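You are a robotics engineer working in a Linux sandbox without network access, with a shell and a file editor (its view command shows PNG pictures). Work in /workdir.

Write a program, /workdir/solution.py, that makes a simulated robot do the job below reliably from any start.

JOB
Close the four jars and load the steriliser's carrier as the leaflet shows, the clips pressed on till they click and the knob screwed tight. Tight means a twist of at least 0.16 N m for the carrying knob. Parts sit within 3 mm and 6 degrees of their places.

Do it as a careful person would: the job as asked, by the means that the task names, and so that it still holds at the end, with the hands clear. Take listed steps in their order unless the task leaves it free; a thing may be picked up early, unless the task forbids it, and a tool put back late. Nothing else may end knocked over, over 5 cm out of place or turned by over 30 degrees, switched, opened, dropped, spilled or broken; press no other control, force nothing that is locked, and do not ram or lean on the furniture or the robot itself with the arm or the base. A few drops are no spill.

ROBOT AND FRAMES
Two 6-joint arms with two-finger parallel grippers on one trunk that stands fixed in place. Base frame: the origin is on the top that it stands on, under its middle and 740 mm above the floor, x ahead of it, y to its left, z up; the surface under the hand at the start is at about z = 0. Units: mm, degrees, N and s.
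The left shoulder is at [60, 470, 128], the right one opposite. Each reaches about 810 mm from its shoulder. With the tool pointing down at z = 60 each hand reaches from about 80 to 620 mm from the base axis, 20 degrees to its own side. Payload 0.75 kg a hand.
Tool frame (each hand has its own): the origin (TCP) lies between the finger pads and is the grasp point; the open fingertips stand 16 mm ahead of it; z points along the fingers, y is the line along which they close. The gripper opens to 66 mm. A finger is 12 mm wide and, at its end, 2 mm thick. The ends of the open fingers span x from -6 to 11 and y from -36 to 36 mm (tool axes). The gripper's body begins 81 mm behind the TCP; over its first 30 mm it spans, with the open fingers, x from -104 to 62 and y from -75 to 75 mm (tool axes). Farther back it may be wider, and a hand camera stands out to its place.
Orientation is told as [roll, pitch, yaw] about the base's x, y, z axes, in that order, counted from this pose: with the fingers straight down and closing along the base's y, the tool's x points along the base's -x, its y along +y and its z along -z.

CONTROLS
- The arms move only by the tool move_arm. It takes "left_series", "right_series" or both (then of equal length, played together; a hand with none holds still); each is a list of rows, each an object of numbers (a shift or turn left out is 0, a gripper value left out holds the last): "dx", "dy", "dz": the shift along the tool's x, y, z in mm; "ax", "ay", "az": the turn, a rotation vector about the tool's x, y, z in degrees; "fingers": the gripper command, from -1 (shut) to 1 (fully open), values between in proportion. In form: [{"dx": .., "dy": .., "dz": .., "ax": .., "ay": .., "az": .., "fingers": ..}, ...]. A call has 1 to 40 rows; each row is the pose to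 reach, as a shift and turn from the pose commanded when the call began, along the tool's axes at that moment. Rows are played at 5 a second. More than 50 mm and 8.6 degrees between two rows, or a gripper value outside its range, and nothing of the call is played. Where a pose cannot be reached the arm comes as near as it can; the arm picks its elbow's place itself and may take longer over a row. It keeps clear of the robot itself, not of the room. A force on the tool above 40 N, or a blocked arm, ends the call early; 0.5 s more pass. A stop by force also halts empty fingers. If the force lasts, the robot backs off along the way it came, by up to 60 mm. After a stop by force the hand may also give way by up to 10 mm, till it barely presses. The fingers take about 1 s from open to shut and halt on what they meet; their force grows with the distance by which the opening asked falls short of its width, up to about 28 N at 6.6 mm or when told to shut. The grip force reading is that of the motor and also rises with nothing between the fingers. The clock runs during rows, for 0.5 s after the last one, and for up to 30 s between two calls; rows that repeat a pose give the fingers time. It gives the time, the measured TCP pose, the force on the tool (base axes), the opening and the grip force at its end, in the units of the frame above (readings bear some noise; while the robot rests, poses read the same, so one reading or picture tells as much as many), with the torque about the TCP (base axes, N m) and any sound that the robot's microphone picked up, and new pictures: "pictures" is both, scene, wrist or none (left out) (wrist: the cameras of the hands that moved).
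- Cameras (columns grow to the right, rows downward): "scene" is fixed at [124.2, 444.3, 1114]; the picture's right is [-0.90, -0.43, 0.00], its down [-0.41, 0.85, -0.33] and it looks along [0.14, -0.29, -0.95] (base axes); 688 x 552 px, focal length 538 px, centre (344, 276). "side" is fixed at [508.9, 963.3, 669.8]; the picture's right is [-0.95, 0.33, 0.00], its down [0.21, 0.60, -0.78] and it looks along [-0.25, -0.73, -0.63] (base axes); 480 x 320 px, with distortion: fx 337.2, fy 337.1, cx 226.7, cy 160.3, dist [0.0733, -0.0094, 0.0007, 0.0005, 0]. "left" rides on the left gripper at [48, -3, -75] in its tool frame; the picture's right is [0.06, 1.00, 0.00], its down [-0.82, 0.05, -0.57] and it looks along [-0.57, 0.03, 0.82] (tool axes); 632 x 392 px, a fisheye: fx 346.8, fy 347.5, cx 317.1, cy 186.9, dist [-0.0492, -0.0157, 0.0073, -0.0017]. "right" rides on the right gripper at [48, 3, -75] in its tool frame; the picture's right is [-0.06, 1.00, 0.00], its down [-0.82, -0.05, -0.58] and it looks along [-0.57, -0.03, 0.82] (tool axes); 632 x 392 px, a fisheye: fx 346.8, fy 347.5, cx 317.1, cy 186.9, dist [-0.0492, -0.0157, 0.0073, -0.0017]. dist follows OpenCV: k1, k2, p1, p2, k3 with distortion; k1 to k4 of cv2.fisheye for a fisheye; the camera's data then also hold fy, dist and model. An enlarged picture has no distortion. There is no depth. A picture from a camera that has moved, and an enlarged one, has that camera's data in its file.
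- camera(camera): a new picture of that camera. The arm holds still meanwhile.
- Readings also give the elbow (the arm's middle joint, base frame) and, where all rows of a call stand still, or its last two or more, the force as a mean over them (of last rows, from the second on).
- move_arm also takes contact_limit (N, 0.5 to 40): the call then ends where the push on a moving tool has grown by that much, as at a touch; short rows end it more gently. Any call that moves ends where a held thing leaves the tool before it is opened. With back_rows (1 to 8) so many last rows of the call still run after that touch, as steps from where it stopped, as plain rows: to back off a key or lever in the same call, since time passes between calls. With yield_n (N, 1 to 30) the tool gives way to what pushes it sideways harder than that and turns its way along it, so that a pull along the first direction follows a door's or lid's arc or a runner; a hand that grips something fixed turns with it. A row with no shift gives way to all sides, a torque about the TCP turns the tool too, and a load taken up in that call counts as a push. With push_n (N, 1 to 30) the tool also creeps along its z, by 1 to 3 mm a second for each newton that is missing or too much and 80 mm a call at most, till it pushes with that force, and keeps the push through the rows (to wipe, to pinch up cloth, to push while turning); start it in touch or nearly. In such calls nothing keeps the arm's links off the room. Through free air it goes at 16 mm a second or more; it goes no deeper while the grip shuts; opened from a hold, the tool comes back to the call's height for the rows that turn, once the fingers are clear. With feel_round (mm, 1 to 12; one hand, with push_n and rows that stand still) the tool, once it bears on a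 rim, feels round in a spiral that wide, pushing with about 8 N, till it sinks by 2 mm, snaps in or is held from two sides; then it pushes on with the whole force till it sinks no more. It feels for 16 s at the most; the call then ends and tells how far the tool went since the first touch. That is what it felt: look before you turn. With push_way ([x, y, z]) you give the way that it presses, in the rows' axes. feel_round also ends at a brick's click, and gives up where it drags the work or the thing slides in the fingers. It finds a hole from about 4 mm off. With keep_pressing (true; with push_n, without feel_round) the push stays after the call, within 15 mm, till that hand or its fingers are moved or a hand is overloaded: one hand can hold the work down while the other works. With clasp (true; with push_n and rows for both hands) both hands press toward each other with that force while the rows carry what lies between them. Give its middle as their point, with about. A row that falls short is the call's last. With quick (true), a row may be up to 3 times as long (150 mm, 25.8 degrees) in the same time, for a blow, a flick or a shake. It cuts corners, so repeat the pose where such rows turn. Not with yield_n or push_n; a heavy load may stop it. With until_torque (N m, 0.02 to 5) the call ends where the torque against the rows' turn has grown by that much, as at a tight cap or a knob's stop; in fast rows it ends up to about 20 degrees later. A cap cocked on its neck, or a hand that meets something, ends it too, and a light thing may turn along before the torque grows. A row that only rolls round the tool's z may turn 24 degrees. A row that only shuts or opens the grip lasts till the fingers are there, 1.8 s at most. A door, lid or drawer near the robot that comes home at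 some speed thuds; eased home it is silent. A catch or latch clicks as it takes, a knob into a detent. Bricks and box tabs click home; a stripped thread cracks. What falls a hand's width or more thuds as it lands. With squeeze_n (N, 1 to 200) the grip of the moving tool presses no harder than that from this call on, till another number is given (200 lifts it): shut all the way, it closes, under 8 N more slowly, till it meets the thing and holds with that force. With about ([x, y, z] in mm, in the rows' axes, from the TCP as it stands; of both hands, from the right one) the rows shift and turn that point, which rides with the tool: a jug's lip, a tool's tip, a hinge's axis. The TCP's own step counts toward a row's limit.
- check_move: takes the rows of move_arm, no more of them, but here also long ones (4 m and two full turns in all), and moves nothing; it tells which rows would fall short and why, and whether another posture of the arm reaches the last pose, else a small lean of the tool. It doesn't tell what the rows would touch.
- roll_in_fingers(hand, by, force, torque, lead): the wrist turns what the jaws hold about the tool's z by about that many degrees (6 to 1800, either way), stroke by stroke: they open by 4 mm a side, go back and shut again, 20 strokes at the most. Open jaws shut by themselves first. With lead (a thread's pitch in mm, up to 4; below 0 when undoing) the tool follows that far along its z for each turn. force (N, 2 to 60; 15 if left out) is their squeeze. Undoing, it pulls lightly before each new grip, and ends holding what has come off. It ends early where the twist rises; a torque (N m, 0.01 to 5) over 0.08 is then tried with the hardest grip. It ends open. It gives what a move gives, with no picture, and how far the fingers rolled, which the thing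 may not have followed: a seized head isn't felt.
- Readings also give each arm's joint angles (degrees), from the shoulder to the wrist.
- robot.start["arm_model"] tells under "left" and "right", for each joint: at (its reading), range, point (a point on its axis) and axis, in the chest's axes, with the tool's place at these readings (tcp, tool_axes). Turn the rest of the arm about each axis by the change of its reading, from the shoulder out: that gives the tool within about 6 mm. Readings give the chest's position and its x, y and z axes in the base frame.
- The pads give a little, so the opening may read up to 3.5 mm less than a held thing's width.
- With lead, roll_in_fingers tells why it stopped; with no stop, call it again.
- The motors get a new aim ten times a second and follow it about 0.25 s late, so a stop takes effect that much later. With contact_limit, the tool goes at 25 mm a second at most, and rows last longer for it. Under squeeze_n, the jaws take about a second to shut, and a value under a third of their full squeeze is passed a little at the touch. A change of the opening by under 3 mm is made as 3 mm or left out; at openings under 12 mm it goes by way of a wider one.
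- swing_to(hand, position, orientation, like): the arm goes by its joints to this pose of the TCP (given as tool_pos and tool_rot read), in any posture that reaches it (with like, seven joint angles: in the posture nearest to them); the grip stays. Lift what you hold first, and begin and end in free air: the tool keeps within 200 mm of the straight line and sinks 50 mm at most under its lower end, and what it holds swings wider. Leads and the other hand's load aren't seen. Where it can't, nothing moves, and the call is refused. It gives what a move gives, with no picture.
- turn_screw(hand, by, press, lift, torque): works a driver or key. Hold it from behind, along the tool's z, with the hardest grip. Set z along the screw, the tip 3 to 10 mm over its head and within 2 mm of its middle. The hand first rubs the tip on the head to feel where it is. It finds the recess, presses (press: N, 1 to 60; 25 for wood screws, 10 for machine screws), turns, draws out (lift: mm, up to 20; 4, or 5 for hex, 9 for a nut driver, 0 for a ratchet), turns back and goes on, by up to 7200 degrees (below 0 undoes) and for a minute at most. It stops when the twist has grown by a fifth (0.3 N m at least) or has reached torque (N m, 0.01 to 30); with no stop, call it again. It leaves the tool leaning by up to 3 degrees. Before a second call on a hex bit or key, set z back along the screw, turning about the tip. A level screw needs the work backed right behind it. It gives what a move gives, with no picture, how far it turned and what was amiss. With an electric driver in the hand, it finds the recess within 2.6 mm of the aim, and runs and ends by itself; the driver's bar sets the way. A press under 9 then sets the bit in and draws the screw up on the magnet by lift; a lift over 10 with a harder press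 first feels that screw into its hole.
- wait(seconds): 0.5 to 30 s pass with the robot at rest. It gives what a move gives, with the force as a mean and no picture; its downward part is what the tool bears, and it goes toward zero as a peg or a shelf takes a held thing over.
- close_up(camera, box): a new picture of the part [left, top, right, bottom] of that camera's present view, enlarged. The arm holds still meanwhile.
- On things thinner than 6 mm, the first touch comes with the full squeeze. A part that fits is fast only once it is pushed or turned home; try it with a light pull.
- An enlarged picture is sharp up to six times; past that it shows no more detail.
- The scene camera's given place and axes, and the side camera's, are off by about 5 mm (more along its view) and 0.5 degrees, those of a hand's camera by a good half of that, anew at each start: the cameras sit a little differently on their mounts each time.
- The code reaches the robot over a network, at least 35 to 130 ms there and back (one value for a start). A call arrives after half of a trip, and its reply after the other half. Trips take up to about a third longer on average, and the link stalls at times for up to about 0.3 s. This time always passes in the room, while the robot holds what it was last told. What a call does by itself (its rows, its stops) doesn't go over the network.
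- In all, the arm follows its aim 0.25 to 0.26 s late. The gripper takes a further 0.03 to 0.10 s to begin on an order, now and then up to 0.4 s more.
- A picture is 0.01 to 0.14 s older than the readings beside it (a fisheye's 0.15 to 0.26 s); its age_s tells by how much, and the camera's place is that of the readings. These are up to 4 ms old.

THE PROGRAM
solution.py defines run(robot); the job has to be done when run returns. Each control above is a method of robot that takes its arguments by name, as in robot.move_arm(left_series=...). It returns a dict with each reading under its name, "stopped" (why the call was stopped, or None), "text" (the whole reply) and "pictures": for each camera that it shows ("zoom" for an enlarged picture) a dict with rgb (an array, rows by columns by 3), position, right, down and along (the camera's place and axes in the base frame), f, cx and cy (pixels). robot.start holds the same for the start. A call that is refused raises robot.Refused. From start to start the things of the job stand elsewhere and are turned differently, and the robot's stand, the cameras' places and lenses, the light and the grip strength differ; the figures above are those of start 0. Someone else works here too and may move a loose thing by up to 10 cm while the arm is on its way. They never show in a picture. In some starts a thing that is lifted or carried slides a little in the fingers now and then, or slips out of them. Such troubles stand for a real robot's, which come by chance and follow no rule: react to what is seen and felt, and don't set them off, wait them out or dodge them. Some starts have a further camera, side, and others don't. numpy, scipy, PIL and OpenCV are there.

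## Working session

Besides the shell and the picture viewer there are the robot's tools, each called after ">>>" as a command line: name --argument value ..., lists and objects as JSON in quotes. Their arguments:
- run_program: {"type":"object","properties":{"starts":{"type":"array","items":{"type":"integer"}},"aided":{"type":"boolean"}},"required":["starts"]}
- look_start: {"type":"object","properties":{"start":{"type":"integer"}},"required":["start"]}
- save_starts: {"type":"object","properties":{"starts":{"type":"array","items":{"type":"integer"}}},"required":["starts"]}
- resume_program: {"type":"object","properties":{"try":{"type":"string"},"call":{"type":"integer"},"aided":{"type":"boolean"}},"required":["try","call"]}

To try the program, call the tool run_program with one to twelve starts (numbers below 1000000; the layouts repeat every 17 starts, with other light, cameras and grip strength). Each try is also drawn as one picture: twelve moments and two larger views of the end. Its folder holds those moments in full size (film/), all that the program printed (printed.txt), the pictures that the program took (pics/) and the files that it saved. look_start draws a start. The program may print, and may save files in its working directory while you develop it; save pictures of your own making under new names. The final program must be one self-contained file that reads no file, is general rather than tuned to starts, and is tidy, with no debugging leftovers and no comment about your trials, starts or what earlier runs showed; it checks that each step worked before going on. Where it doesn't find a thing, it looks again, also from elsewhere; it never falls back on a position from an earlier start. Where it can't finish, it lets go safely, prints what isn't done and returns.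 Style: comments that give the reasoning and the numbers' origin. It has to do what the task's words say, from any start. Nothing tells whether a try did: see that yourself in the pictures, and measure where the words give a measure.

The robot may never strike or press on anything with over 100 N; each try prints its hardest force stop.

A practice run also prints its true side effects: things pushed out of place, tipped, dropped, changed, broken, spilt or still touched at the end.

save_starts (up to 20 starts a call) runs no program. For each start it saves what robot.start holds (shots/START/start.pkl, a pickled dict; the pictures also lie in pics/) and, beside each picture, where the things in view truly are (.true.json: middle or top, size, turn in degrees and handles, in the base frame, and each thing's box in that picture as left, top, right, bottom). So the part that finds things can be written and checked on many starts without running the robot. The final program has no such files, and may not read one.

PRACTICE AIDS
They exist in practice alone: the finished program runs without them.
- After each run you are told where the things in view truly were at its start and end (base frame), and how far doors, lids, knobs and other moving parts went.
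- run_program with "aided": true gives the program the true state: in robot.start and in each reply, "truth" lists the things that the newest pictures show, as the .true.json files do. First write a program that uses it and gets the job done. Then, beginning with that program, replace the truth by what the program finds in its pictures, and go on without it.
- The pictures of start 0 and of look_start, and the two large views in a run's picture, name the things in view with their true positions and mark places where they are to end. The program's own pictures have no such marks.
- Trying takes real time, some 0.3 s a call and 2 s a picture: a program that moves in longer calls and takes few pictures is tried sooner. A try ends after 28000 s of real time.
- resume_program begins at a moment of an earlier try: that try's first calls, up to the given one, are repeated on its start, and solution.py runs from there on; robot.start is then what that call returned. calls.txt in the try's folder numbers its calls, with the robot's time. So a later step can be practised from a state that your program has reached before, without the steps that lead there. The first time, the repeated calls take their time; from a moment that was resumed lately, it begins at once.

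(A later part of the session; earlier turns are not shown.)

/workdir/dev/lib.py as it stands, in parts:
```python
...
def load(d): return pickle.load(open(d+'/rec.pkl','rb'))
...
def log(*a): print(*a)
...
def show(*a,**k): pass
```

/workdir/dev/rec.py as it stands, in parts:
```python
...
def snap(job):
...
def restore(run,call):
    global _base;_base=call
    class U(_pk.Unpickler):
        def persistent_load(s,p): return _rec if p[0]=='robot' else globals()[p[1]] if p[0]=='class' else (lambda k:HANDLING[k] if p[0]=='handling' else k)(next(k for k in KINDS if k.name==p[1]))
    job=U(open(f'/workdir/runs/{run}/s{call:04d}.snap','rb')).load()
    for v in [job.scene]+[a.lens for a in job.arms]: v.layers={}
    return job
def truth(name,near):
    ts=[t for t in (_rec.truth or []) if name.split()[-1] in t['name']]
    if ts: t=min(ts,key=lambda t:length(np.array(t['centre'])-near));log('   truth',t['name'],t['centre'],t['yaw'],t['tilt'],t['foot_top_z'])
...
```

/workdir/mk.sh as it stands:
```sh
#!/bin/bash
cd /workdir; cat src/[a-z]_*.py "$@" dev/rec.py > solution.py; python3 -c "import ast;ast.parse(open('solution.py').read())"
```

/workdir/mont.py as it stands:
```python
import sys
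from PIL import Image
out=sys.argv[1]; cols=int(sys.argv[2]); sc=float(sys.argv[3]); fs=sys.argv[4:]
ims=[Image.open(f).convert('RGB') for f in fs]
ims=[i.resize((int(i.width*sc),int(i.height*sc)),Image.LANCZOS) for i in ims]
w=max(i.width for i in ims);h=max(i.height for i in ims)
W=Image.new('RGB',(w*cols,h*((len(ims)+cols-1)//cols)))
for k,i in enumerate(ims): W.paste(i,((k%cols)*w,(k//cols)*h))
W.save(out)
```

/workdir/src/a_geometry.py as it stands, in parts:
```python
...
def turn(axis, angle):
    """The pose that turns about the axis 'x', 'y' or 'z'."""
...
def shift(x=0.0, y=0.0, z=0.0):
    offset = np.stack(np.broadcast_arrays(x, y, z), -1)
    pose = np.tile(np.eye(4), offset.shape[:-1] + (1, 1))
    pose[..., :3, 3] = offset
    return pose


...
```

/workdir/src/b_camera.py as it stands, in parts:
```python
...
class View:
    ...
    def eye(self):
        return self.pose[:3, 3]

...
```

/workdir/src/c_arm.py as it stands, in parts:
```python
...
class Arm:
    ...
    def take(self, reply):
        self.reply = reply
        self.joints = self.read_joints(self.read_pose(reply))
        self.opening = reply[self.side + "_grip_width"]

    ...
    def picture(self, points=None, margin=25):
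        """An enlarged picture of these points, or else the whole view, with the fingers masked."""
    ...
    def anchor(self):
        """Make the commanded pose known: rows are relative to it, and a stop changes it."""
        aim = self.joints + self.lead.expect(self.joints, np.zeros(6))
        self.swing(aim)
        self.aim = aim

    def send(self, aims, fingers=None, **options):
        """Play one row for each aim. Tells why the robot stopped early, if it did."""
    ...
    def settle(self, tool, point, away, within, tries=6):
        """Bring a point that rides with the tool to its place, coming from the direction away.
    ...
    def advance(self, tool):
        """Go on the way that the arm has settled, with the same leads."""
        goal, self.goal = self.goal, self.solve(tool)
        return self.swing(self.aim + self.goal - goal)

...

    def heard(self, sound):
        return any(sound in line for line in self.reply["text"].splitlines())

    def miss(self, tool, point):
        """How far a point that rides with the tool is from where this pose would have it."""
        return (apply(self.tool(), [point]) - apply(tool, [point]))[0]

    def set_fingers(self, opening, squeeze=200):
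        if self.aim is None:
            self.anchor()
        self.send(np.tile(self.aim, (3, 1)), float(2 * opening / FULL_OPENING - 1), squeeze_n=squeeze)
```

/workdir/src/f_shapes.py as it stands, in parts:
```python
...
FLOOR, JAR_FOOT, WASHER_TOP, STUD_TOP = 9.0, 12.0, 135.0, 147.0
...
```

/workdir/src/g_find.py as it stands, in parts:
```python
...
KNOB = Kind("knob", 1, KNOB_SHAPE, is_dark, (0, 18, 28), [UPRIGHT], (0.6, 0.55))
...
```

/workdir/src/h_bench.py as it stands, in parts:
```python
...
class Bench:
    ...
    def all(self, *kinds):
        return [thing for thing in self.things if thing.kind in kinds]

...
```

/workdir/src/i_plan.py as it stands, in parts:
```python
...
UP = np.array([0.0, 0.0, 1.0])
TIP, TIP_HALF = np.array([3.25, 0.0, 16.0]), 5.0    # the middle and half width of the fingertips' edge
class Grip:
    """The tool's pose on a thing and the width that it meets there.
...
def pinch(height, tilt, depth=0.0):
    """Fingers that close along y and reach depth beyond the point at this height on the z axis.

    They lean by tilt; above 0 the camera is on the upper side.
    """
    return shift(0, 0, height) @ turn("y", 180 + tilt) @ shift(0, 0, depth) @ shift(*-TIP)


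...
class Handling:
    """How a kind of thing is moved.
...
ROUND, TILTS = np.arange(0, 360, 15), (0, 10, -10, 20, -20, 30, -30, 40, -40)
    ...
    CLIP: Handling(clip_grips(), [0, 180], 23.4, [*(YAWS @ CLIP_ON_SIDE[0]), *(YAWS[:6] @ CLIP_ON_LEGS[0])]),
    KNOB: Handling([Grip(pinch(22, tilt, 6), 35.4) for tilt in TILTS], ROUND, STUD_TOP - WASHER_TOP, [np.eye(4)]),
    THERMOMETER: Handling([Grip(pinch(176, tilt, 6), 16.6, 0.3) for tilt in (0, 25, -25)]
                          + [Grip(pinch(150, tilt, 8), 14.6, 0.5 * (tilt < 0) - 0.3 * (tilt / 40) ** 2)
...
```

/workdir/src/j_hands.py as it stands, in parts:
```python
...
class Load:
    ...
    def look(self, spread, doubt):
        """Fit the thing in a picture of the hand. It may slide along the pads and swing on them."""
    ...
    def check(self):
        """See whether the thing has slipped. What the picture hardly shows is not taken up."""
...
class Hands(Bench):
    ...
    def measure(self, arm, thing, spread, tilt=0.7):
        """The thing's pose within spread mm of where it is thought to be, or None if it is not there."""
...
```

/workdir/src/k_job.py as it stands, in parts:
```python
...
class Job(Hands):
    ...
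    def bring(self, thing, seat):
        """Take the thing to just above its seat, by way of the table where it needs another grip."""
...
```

View /tmp/m.png

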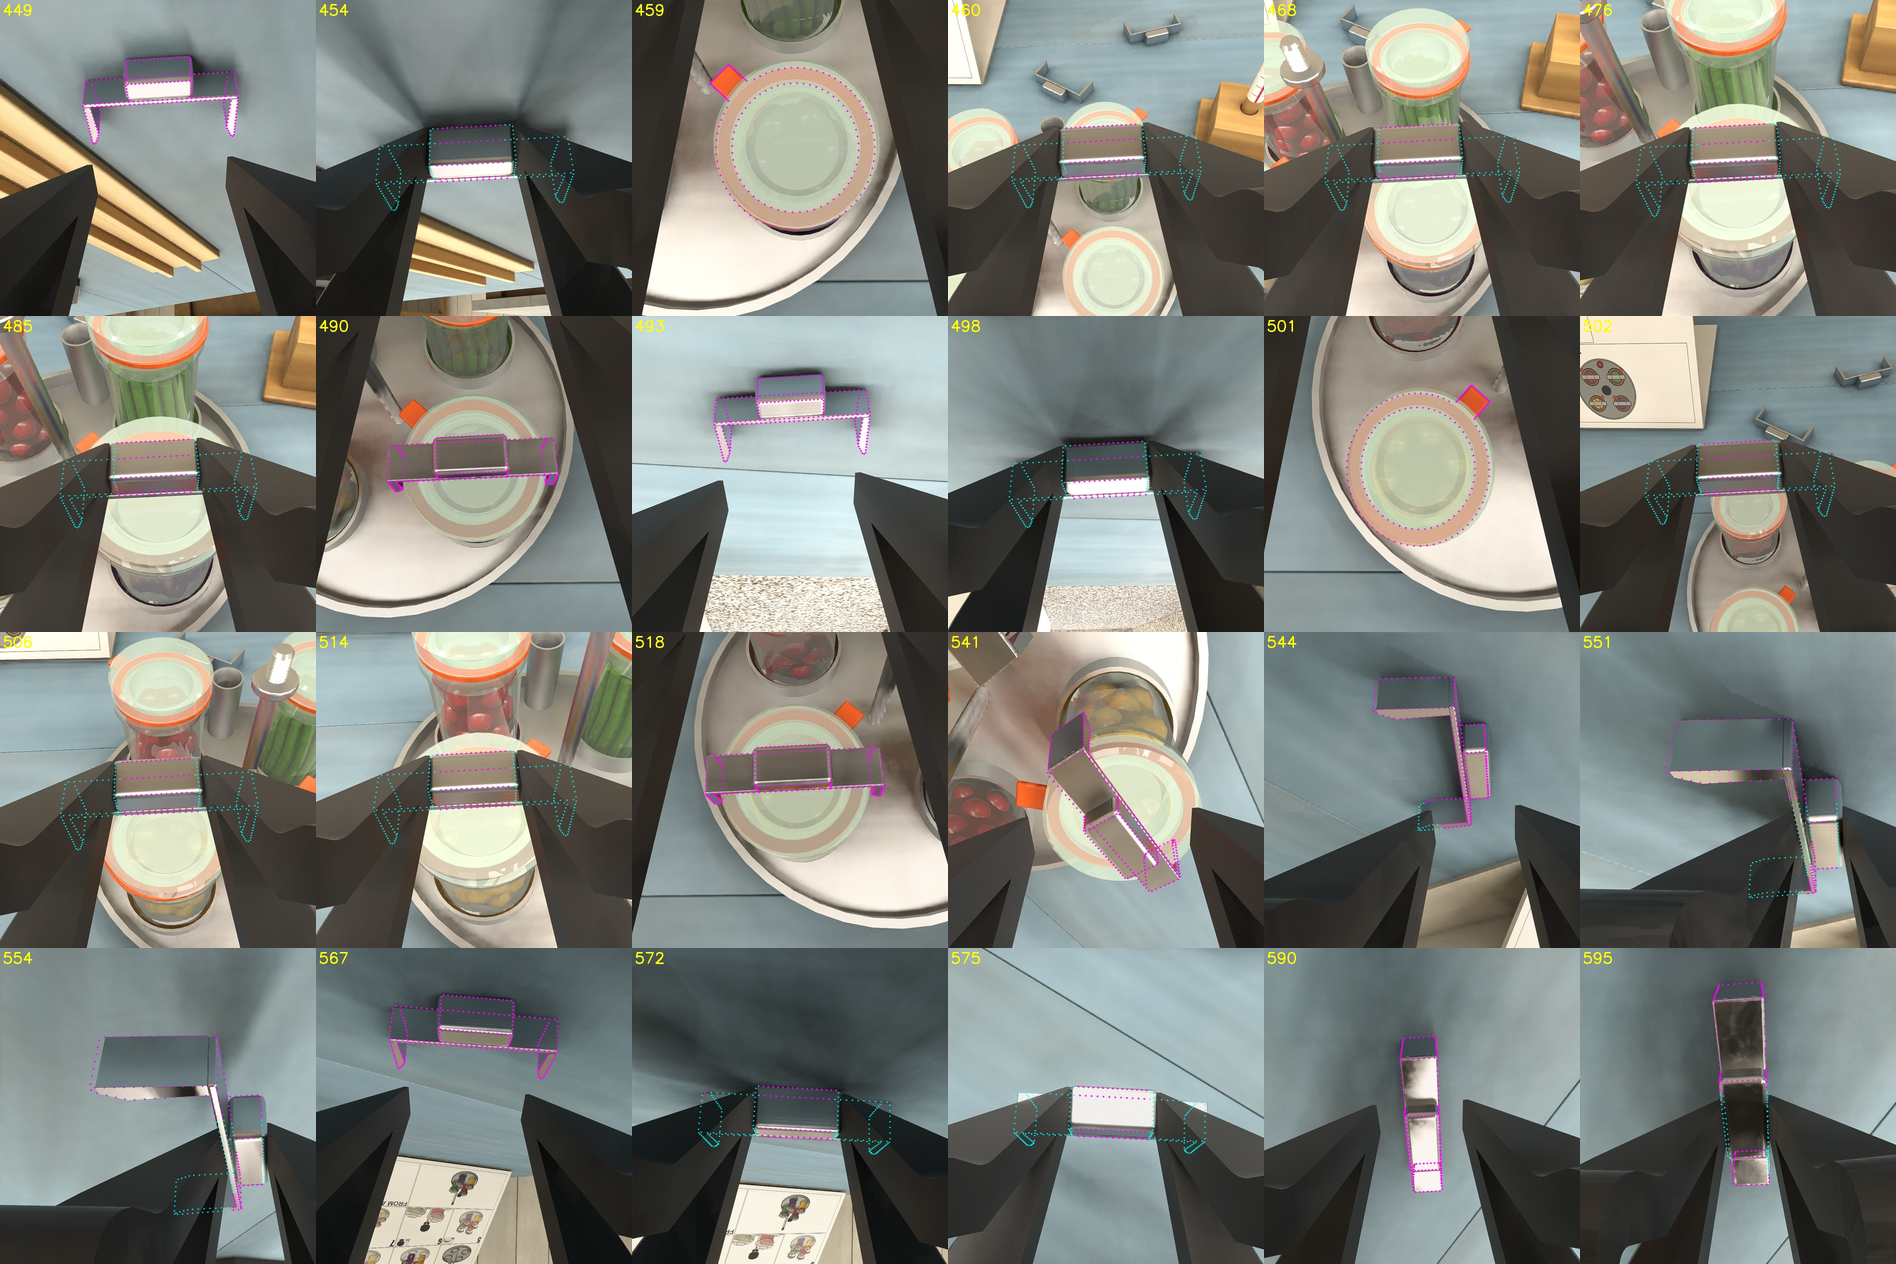

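```bash
cd /workdir
python3 - <<'EOF'
exec(open('/workdir/dev/lib.py').read())
st,calls,S=load('/workdir/runs/026_start19')
for n,k,r in calls:
    if isinstance(r,dict) and 'snap' in r['text']: print({a:b for a,b in r.items() if not a.startswith(('left','right','text','truth'))});break
EOF
cat > dev/e17.py <<'EOF'
def extra(r): return [l for l in r['text'].splitlines() if not l.startswith(('t:','left_','right_','chest','stops so'))]
def run(robot):
    b=restore('026_start19',625)
    thing,seat=b.all(KNOB)[0],b.steps[4][0]
    tool=b.bring(thing,seat);arm=b.load.arm;foot=b.load.held[:3,3];b.cur=(tool,seat);snap(b);S=arm.side
    arm.settle(shift(0,0,16)@tool,foot,UP,(.6,.6,2));b.load.check();snap(b)
    log('joints',arm.joints)
    for z in (13,11,9,7,5,3):
        s=arm.advance(shift(0,0,z)@tool);log('  down',z,arm.miss(tool,foot),arm.reply[S+'_wrist_force'],s,extra(arm.reply))
    b.load.look(4,[3,1,3,1.5,4,2]);snap(b)
    for k in range(5):
        r=robot.roll_in_fingers(hand=S,by=360,force=15,torque=0.22,lead=2);arm.take(r);arm.aim=None
        log('roll',r['t'],arm.miss(tool,TIP),arm.joints,arm.opening,r[S+'_wrist_torque'],extra(r))
        v=arm.picture(thing.points,40);show(v,KNOB.shape,thing.pose);truth('knob',thing.middle)
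        p=b.measure(arm,thing,6)
        if p is not None: thing.pose=p;log('knob z',p[2,3])
EOF
./mk.sh dev/e17.py
```

```text
{'stopped': None, 't': 729.2, 'chest position': [0.1, 0.0, 127.9], 'chest axes': [[1.0, 0.0, 0.0002], [0.0, 1.0, -0.0001], [-0.0002, 0.0001, 1.0]], 'heard': 'snap', 'stops so far': '4, the hardest at 43 N', 'pictures': {}}
```

>>> resume_program --try "026_start19" --call 625 --aided true

```text
start 19: the program ran to its end; ended at 1220 s after 40 calls; force stops 1, the hardest at 43 N; side effects: carrier knob is still touched; picture: runs/027_start19/film.png
truly, at the start (base frame, mm): jar carrier middle [395.0, -51.0, 74.0], turned -89.0 degrees; cherry jar middle [403.0, 212.0, 41.0], turned -27.0 degrees; rubber seal middle [283.0, -239.0, 18.0], turned -180.0 degrees; glass lid middle [330.0, 116.0, 9.0], turned 75.0 degrees; bean jar middle [203.0, -9.0, 41.0], turned 116.0 degrees; rubber seal middle [284.0, -323.0, 18.0], turned -180.0 degrees; glass lid middle [172.0, 246.0, 9.0], turned -145.0 degrees; mirabelle jar middle [399.0, 389.0, 41.0], turned -34.0 degrees; rubber seal middle [285.0, -407.0, 18.0], turned -180.0 degrees; glass lid middle [527.0, 275.0, 9.0], turned -50.0 degrees; damson jar middle [267.0, 240.0, 41.0], turned 66.0 degrees; rubber seal middle [285.0, -491.0, 18.0], turned -180.0 degrees; glass lid middle [208.0, 424.0, 9.0], turned 13.0 degrees; preserving thermometer middle [509.0, -225.0, 98.0], turned -105.0 degrees; spring clip middle [581.0, -41.0, 7.0], turned -123.0 degrees; spring clip middle [387.0, -320.0, 7.0], turned 153.0 degrees
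truly, at the end (base frame, mm): jar carrier middle [395.0, -51.0, 74.0], turned -89.0 degrees; cherry jar middle [441.0, -4.0, 53.0], turned 12.0 degrees; rubber seal middle [447.0, -100.0, 92.0], turned -44.0 degrees; glass lid middle [443.0, -95.0, 95.0], turned 81.0 degrees; bean jar middle [443.0, -95.0, 53.0], turned 144.0 degrees; rubber seal middle [353.0, -95.0, 92.0], turned 48.0 degrees; glass lid middle [442.0, -4.0, 96.0], turned 98.0 degrees; mirabelle jar middle [347.0, -6.0, 53.0], turned -38.0 degrees; rubber seal middle [351.0, -8.0, 92.0], turned -44.0 degrees; glass lid middle [346.0, -6.0, 95.0], turned -129.0 degrees; damson jar middle [349.0, -99.0, 53.0], turned -102.0 degrees; rubber seal middle [445.0, 0.0, 93.0], turned 49.0 degrees; glass lid middle [348.0, -100.0, 95.0], turned 176.0 degrees; preserving thermometer middle [509.0, -225.0, 98.0], turned -105.0 degrees; spring clip middle [443.0, -95.0, 99.0], turned -89.0 degrees; spring clip middle [349.0, -99.0, 99.0], turned 91.0 degrees
```

```bash
cd /workdir/runs/027_start19; cat out.txt | cut -c1-600 | grep -v "settle"; python3 ../../mont.py /tmp/m.png 6 0.5 $(ls v*.jpg | head -18)
```

```text
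[625] plan [('right', 2, 10, [401.0, -57.0])] 1.14 2
[628] measure knob moved [-0.69  1.05  0.93  0.27  0.21 -0.44] score 0.79 seen 1.00
[632] gripped 34.3 30.7 off [ 0.15 -0.25 -0.3   0.01  0.33 -0.  ]
[633] in hand knob [ 0.16  0.21 -0.38 -0.08  0.06  0.02] score 0.71 seen 0.64 change 0.15
[636] measure carrier moved [-0.04  0.02  0.13 -0.06  0.09  0.02] score 0.79 seen 0.40
[637] in hand knob [-0.06  0.12  0.35 -0.27  0.34 -0.05] score 0.71 seen 0.65 change 0.12
[643] in hand knob [-0.06  0.2   0.24 -0.25  0.27  0.01] score 0.70 seen 0.65 change 0.11
[643] joints [51.26 31.2  53.54 -0.1  85.45 -8.12]
[644]   down 13 [-0.11 -0.92 12.55] [11.7, 14.8, 4.1] None []
[645]   down 11 [ 0.3  -0.56 12.53] [11.4, 13.8, 4.7] None []
[646]   down 9 [ 0.34 -0.41 11.24] [11.3, 15.1, 5.3] None []
[647]   down 7 [0.32 0.37 8.54] [10.3, 12.4, 2.1] None []
[648]   down 5 [0.32 0.37 8.54] [10.8, 13.6, 5.3] None []
[649]   down 3 [0.28 0.46 8.54] [10.4, 13.5, 6.7] None []
[650] in hand knob [-0.03  0.2   0.22 -0.21  0.46  0.04] score 0.70 seen 0.65 change 0.12
[651] roll 1033.2 [ 3.2   4.31 -5.89] [ 50.78  30.5   59.44   0.92  79.99 166.33] 65.9 [0.22, -0.1, -0.01] ['fingers rolled: 200.0', 'strokes: 5']
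[653] measure knob moved [-0.59 -0.67 -0.21  0.02 -0.03 -0.01] score 0.98 seen 0.51
[653] knob z 143.4599069906453
[654] roll 1116.2 [  3.62  10.37 -33.93] [ 51.06  32.27  61.77   1.15  76.21 161.06] 21.1 [-0.04, -0.08, -0.02] ['fingers rolled: 146.0', 'strokes: 4', 'stopped: the grip shut on nothing']
[656] measure knob moved [-1.18 -2.18 -2.09 -0.04 -0.01 -0.01] score 0.98 seen 0.19
[657] roll 1142.8 [  3.57   9.95 -34.79] [ 50.97  32.14  62.17   1.35  75.88 164.08] 21.1 [-0.13, 0.11, 0.05] ['fingers rolled: 4.0', 'strokes: 3', 'stopped: the arm has no room for the strokes']
[659] measure knob moved [-1.5  -2.58 -2.14 -0.04 -0.01 -0.01] score 0.98 seen 0.18
[660] roll 1180.2 [  3.22   8.53 -33.52] [ 50.92  32.11  61.93   1.48  76.55 175.24] 22.7 [0.19, -0.21, 0.01] ['fingers rolled: 84.0', 'strokes: 4', 'stopped: the arm has no room for the strokes']
[662] measure knob moved [-1.96 -2.05 -2.48 -0.07 -0.   -0.01] score 0.97 seen 0.19
[663] roll 1220.2 [  3.08   8.39 -32.94] [ 51.14  32.02  61.94   0.67  76.51 158.47] 23.0 [0.04, -0.3, 0.04] ['fingers rolled: 132.0', 'strokes: 4', 'stopped: the arm has no room for the strokes']
[665] measure knob moved [-0.47 -1.29 -2.01 -0.01 -0.   -0.  ] score 0.98 seen 0.19
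[665] real time 762 cpu 4
```

View /tmp/m.png

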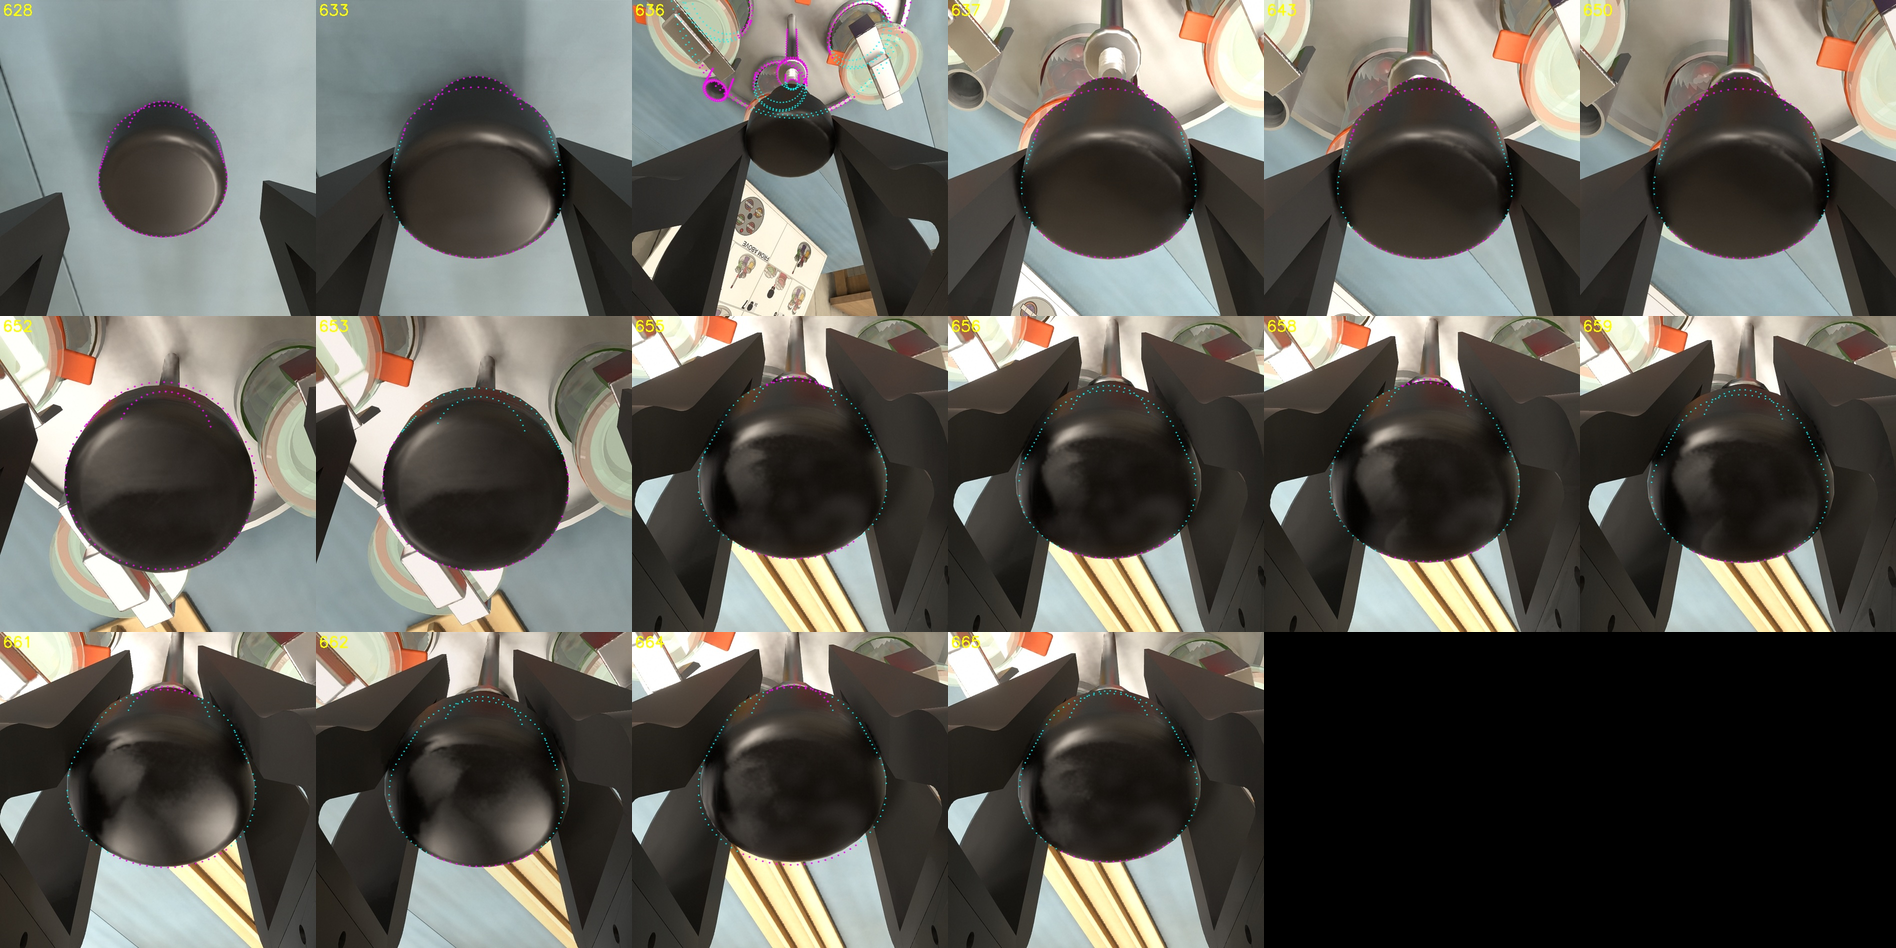

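```bash
cd /workdir
python3 - <<'EOF'
def sub(f,a,b):
    s=open(f).read();assert s.count(a)==1,(f,a,s.count(a));open(f,'w').write(s.replace(a,b))
sub('src/c_arm.py','''    def heard(self, sound):
        return any(sound in line for line in self.reply["text"].splitlines())
''','''    def roll(self, by, pace, **options):
        """Turn the last joint alone, by pace degrees a row."""
        angles = np.linspace(0, by, int(abs(by) / pace) + 2)[1:]
        return self.send(self.aim + angles[:, None] * np.eye(6)[5], **options)
''')
sub('src/i_plan.py','''    KNOB: Handling([Grip(pinch(22, tilt, 6), 35.4) for tilt in TILTS], ROUND, STUD_TOP - WASHER_TOP, [np.eye(4)]),
''','''    # The wrist's roll turns the knob, so the tool's axis runs through it and leans as little as it can.
    KNOB: Handling([Grip(shift(0, 0, 23) @ turn("y", 180 + tilt), 35.4, min(abs(tilt) / 25, 0.8), abs(tilt) <= 20)
                    for tilt in (*TILTS, 3, -3, 6, -6, 15, -15, -52)], ROUND, STUD_TOP - WASHER_TOP, [np.eye(4)]),
''')
EOF
cat > dev/e17.py <<'EOF'
def extra(r): return [l for l in r['text'].splitlines() if not l.startswith(('t:','left_','right_','chest','stops so'))]
def run(robot):
    b=restore('026_start19',625)
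    thing,seat=b.all(KNOB)[0],b.steps[4][0]
    tool=b.bring(thing,seat);arm=b.load.arm;foot=b.load.held[:3,3];S=arm.side
    arm.settle(shift(0,0,16)@tool,foot,UP,(.6,.6,2));b.load.check()
    log('joints',arm.joints)
    for z in (10,5):
        s=arm.advance(shift(0,0,z)@tool);log('  down',z,arm.miss(tool,foot),arm.reply[S+'_wrist_force'],s,extra(arm.reply))
    thing.pose=b.load.pose;snap(b);b.load=None
    def rep(tag): log(tag,arm.reply['t'],arm.miss(tool,[0,0,0]),'q6',arm.joints[5].round(1),'lag',None if arm.aim is None else (arm.aim-arm.joints)[5].round(2),arm.opening,arm.reply[S+'_wrist_force'],arm.reply[S+'_wrist_torque'],extra(arm.reply))
    total=0;mid=arm.joints[5]
    for k in range(14):
        q0=arm.joints[5];base=arm.aim.copy()
        for part in range(2 if k==0 else 4):
            s=arm.roll(40,11,until_torque=0.1);rep('turn')
            if s: break
        total+=arm.joints[5]-q0
        if s: snap(b);break
        arm.set_fingers(48);arm.roll(mid-80-arm.aim[5],23);rep('back')
        p=b.measure(arm,thing,3)
        if p is not None: thing.pose=p;log('total',total,'knob z',p[2,3])
        arm.set_fingers(0,14);rep('shut')
    if s:
        for i in range(5):
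            if arm.aim is None: arm.anchor();rep('anchor')
            arm.roll(1.5,1);rep('more')
            if abs(arm.reply[S+'_wrist_torque'][2])>0.3: break
EOF
./mk.sh dev/e17.py
```

```text
(no output)
```

>>> resume_program --try "026_start19" --call 625 --aided true

```text
start 19: the program ran to its end; ended at 1119 s after 128 calls; force stops 0; side effects: carrier knob is still touched; picture: runs/028_start19/film.png
truly, at the start (base frame, mm): jar carrier middle [395.0, -51.0, 74.0], turned -89.0 degrees; cherry jar middle [403.0, 212.0, 41.0], turned -27.0 degrees; rubber seal middle [283.0, -239.0, 18.0], turned -180.0 degrees; glass lid middle [330.0, 116.0, 9.0], turned 75.0 degrees; bean jar middle [203.0, -9.0, 41.0], turned 116.0 degrees; rubber seal middle [284.0, -323.0, 18.0], turned -180.0 degrees; glass lid middle [172.0, 246.0, 9.0], turned -145.0 degrees; mirabelle jar middle [399.0, 389.0, 41.0], turned -34.0 degrees; rubber seal middle [285.0, -407.0, 18.0], turned -180.0 degrees; glass lid middle [527.0, 275.0, 9.0], turned -50.0 degrees; damson jar middle [267.0, 240.0, 41.0], turned 66.0 degrees; rubber seal middle [285.0, -491.0, 18.0], turned -180.0 degrees; glass lid middle [208.0, 424.0, 9.0], turned 13.0 degrees; preserving thermometer middle [509.0, -225.0, 98.0], turned -105.0 degrees; spring clip middle [581.0, -41.0, 7.0], turned -123.0 degrees; spring clip middle [387.0, -320.0, 7.0], turned 153.0 degrees
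truly, at the end (base frame, mm): jar carrier middle [395.0, -51.0, 74.0], turned -89.0 degrees; cherry jar middle [441.0, -4.0, 53.0], turned 12.0 degrees; rubber seal middle [447.0, -100.0, 92.0], turned -44.0 degrees; glass lid middle [443.0, -95.0, 95.0], turned 80.0 degrees; bean jar middle [443.0, -96.0, 53.0], turned 144.0 degrees; rubber seal middle [353.0, -95.0, 92.0], turned 48.0 degrees; glass lid middle [442.0, -4.0, 96.0], turned 98.0 degrees; mirabelle jar middle [347.0, -6.0, 53.0], turned -38.0 degrees; rubber seal middle [351.0, -9.0, 92.0], turned -44.0 degrees; glass lid middle [346.0, -6.0, 95.0], turned -129.0 degrees; damson jar middle [348.0, -99.0, 53.0], turned -102.0 degrees; rubber seal middle [445.0, -1.0, 93.0], turned 49.0 degrees; glass lid middle [348.0, -100.0, 95.0], turned 176.0 degrees; preserving thermometer middle [509.0, -225.0, 98.0], turned -105.0 degrees; spring clip middle [443.0, -96.0, 99.0], turned -89.0 degrees; spring clip middle [348.0, -99.0, 99.0], turned 91.0 degrees
```

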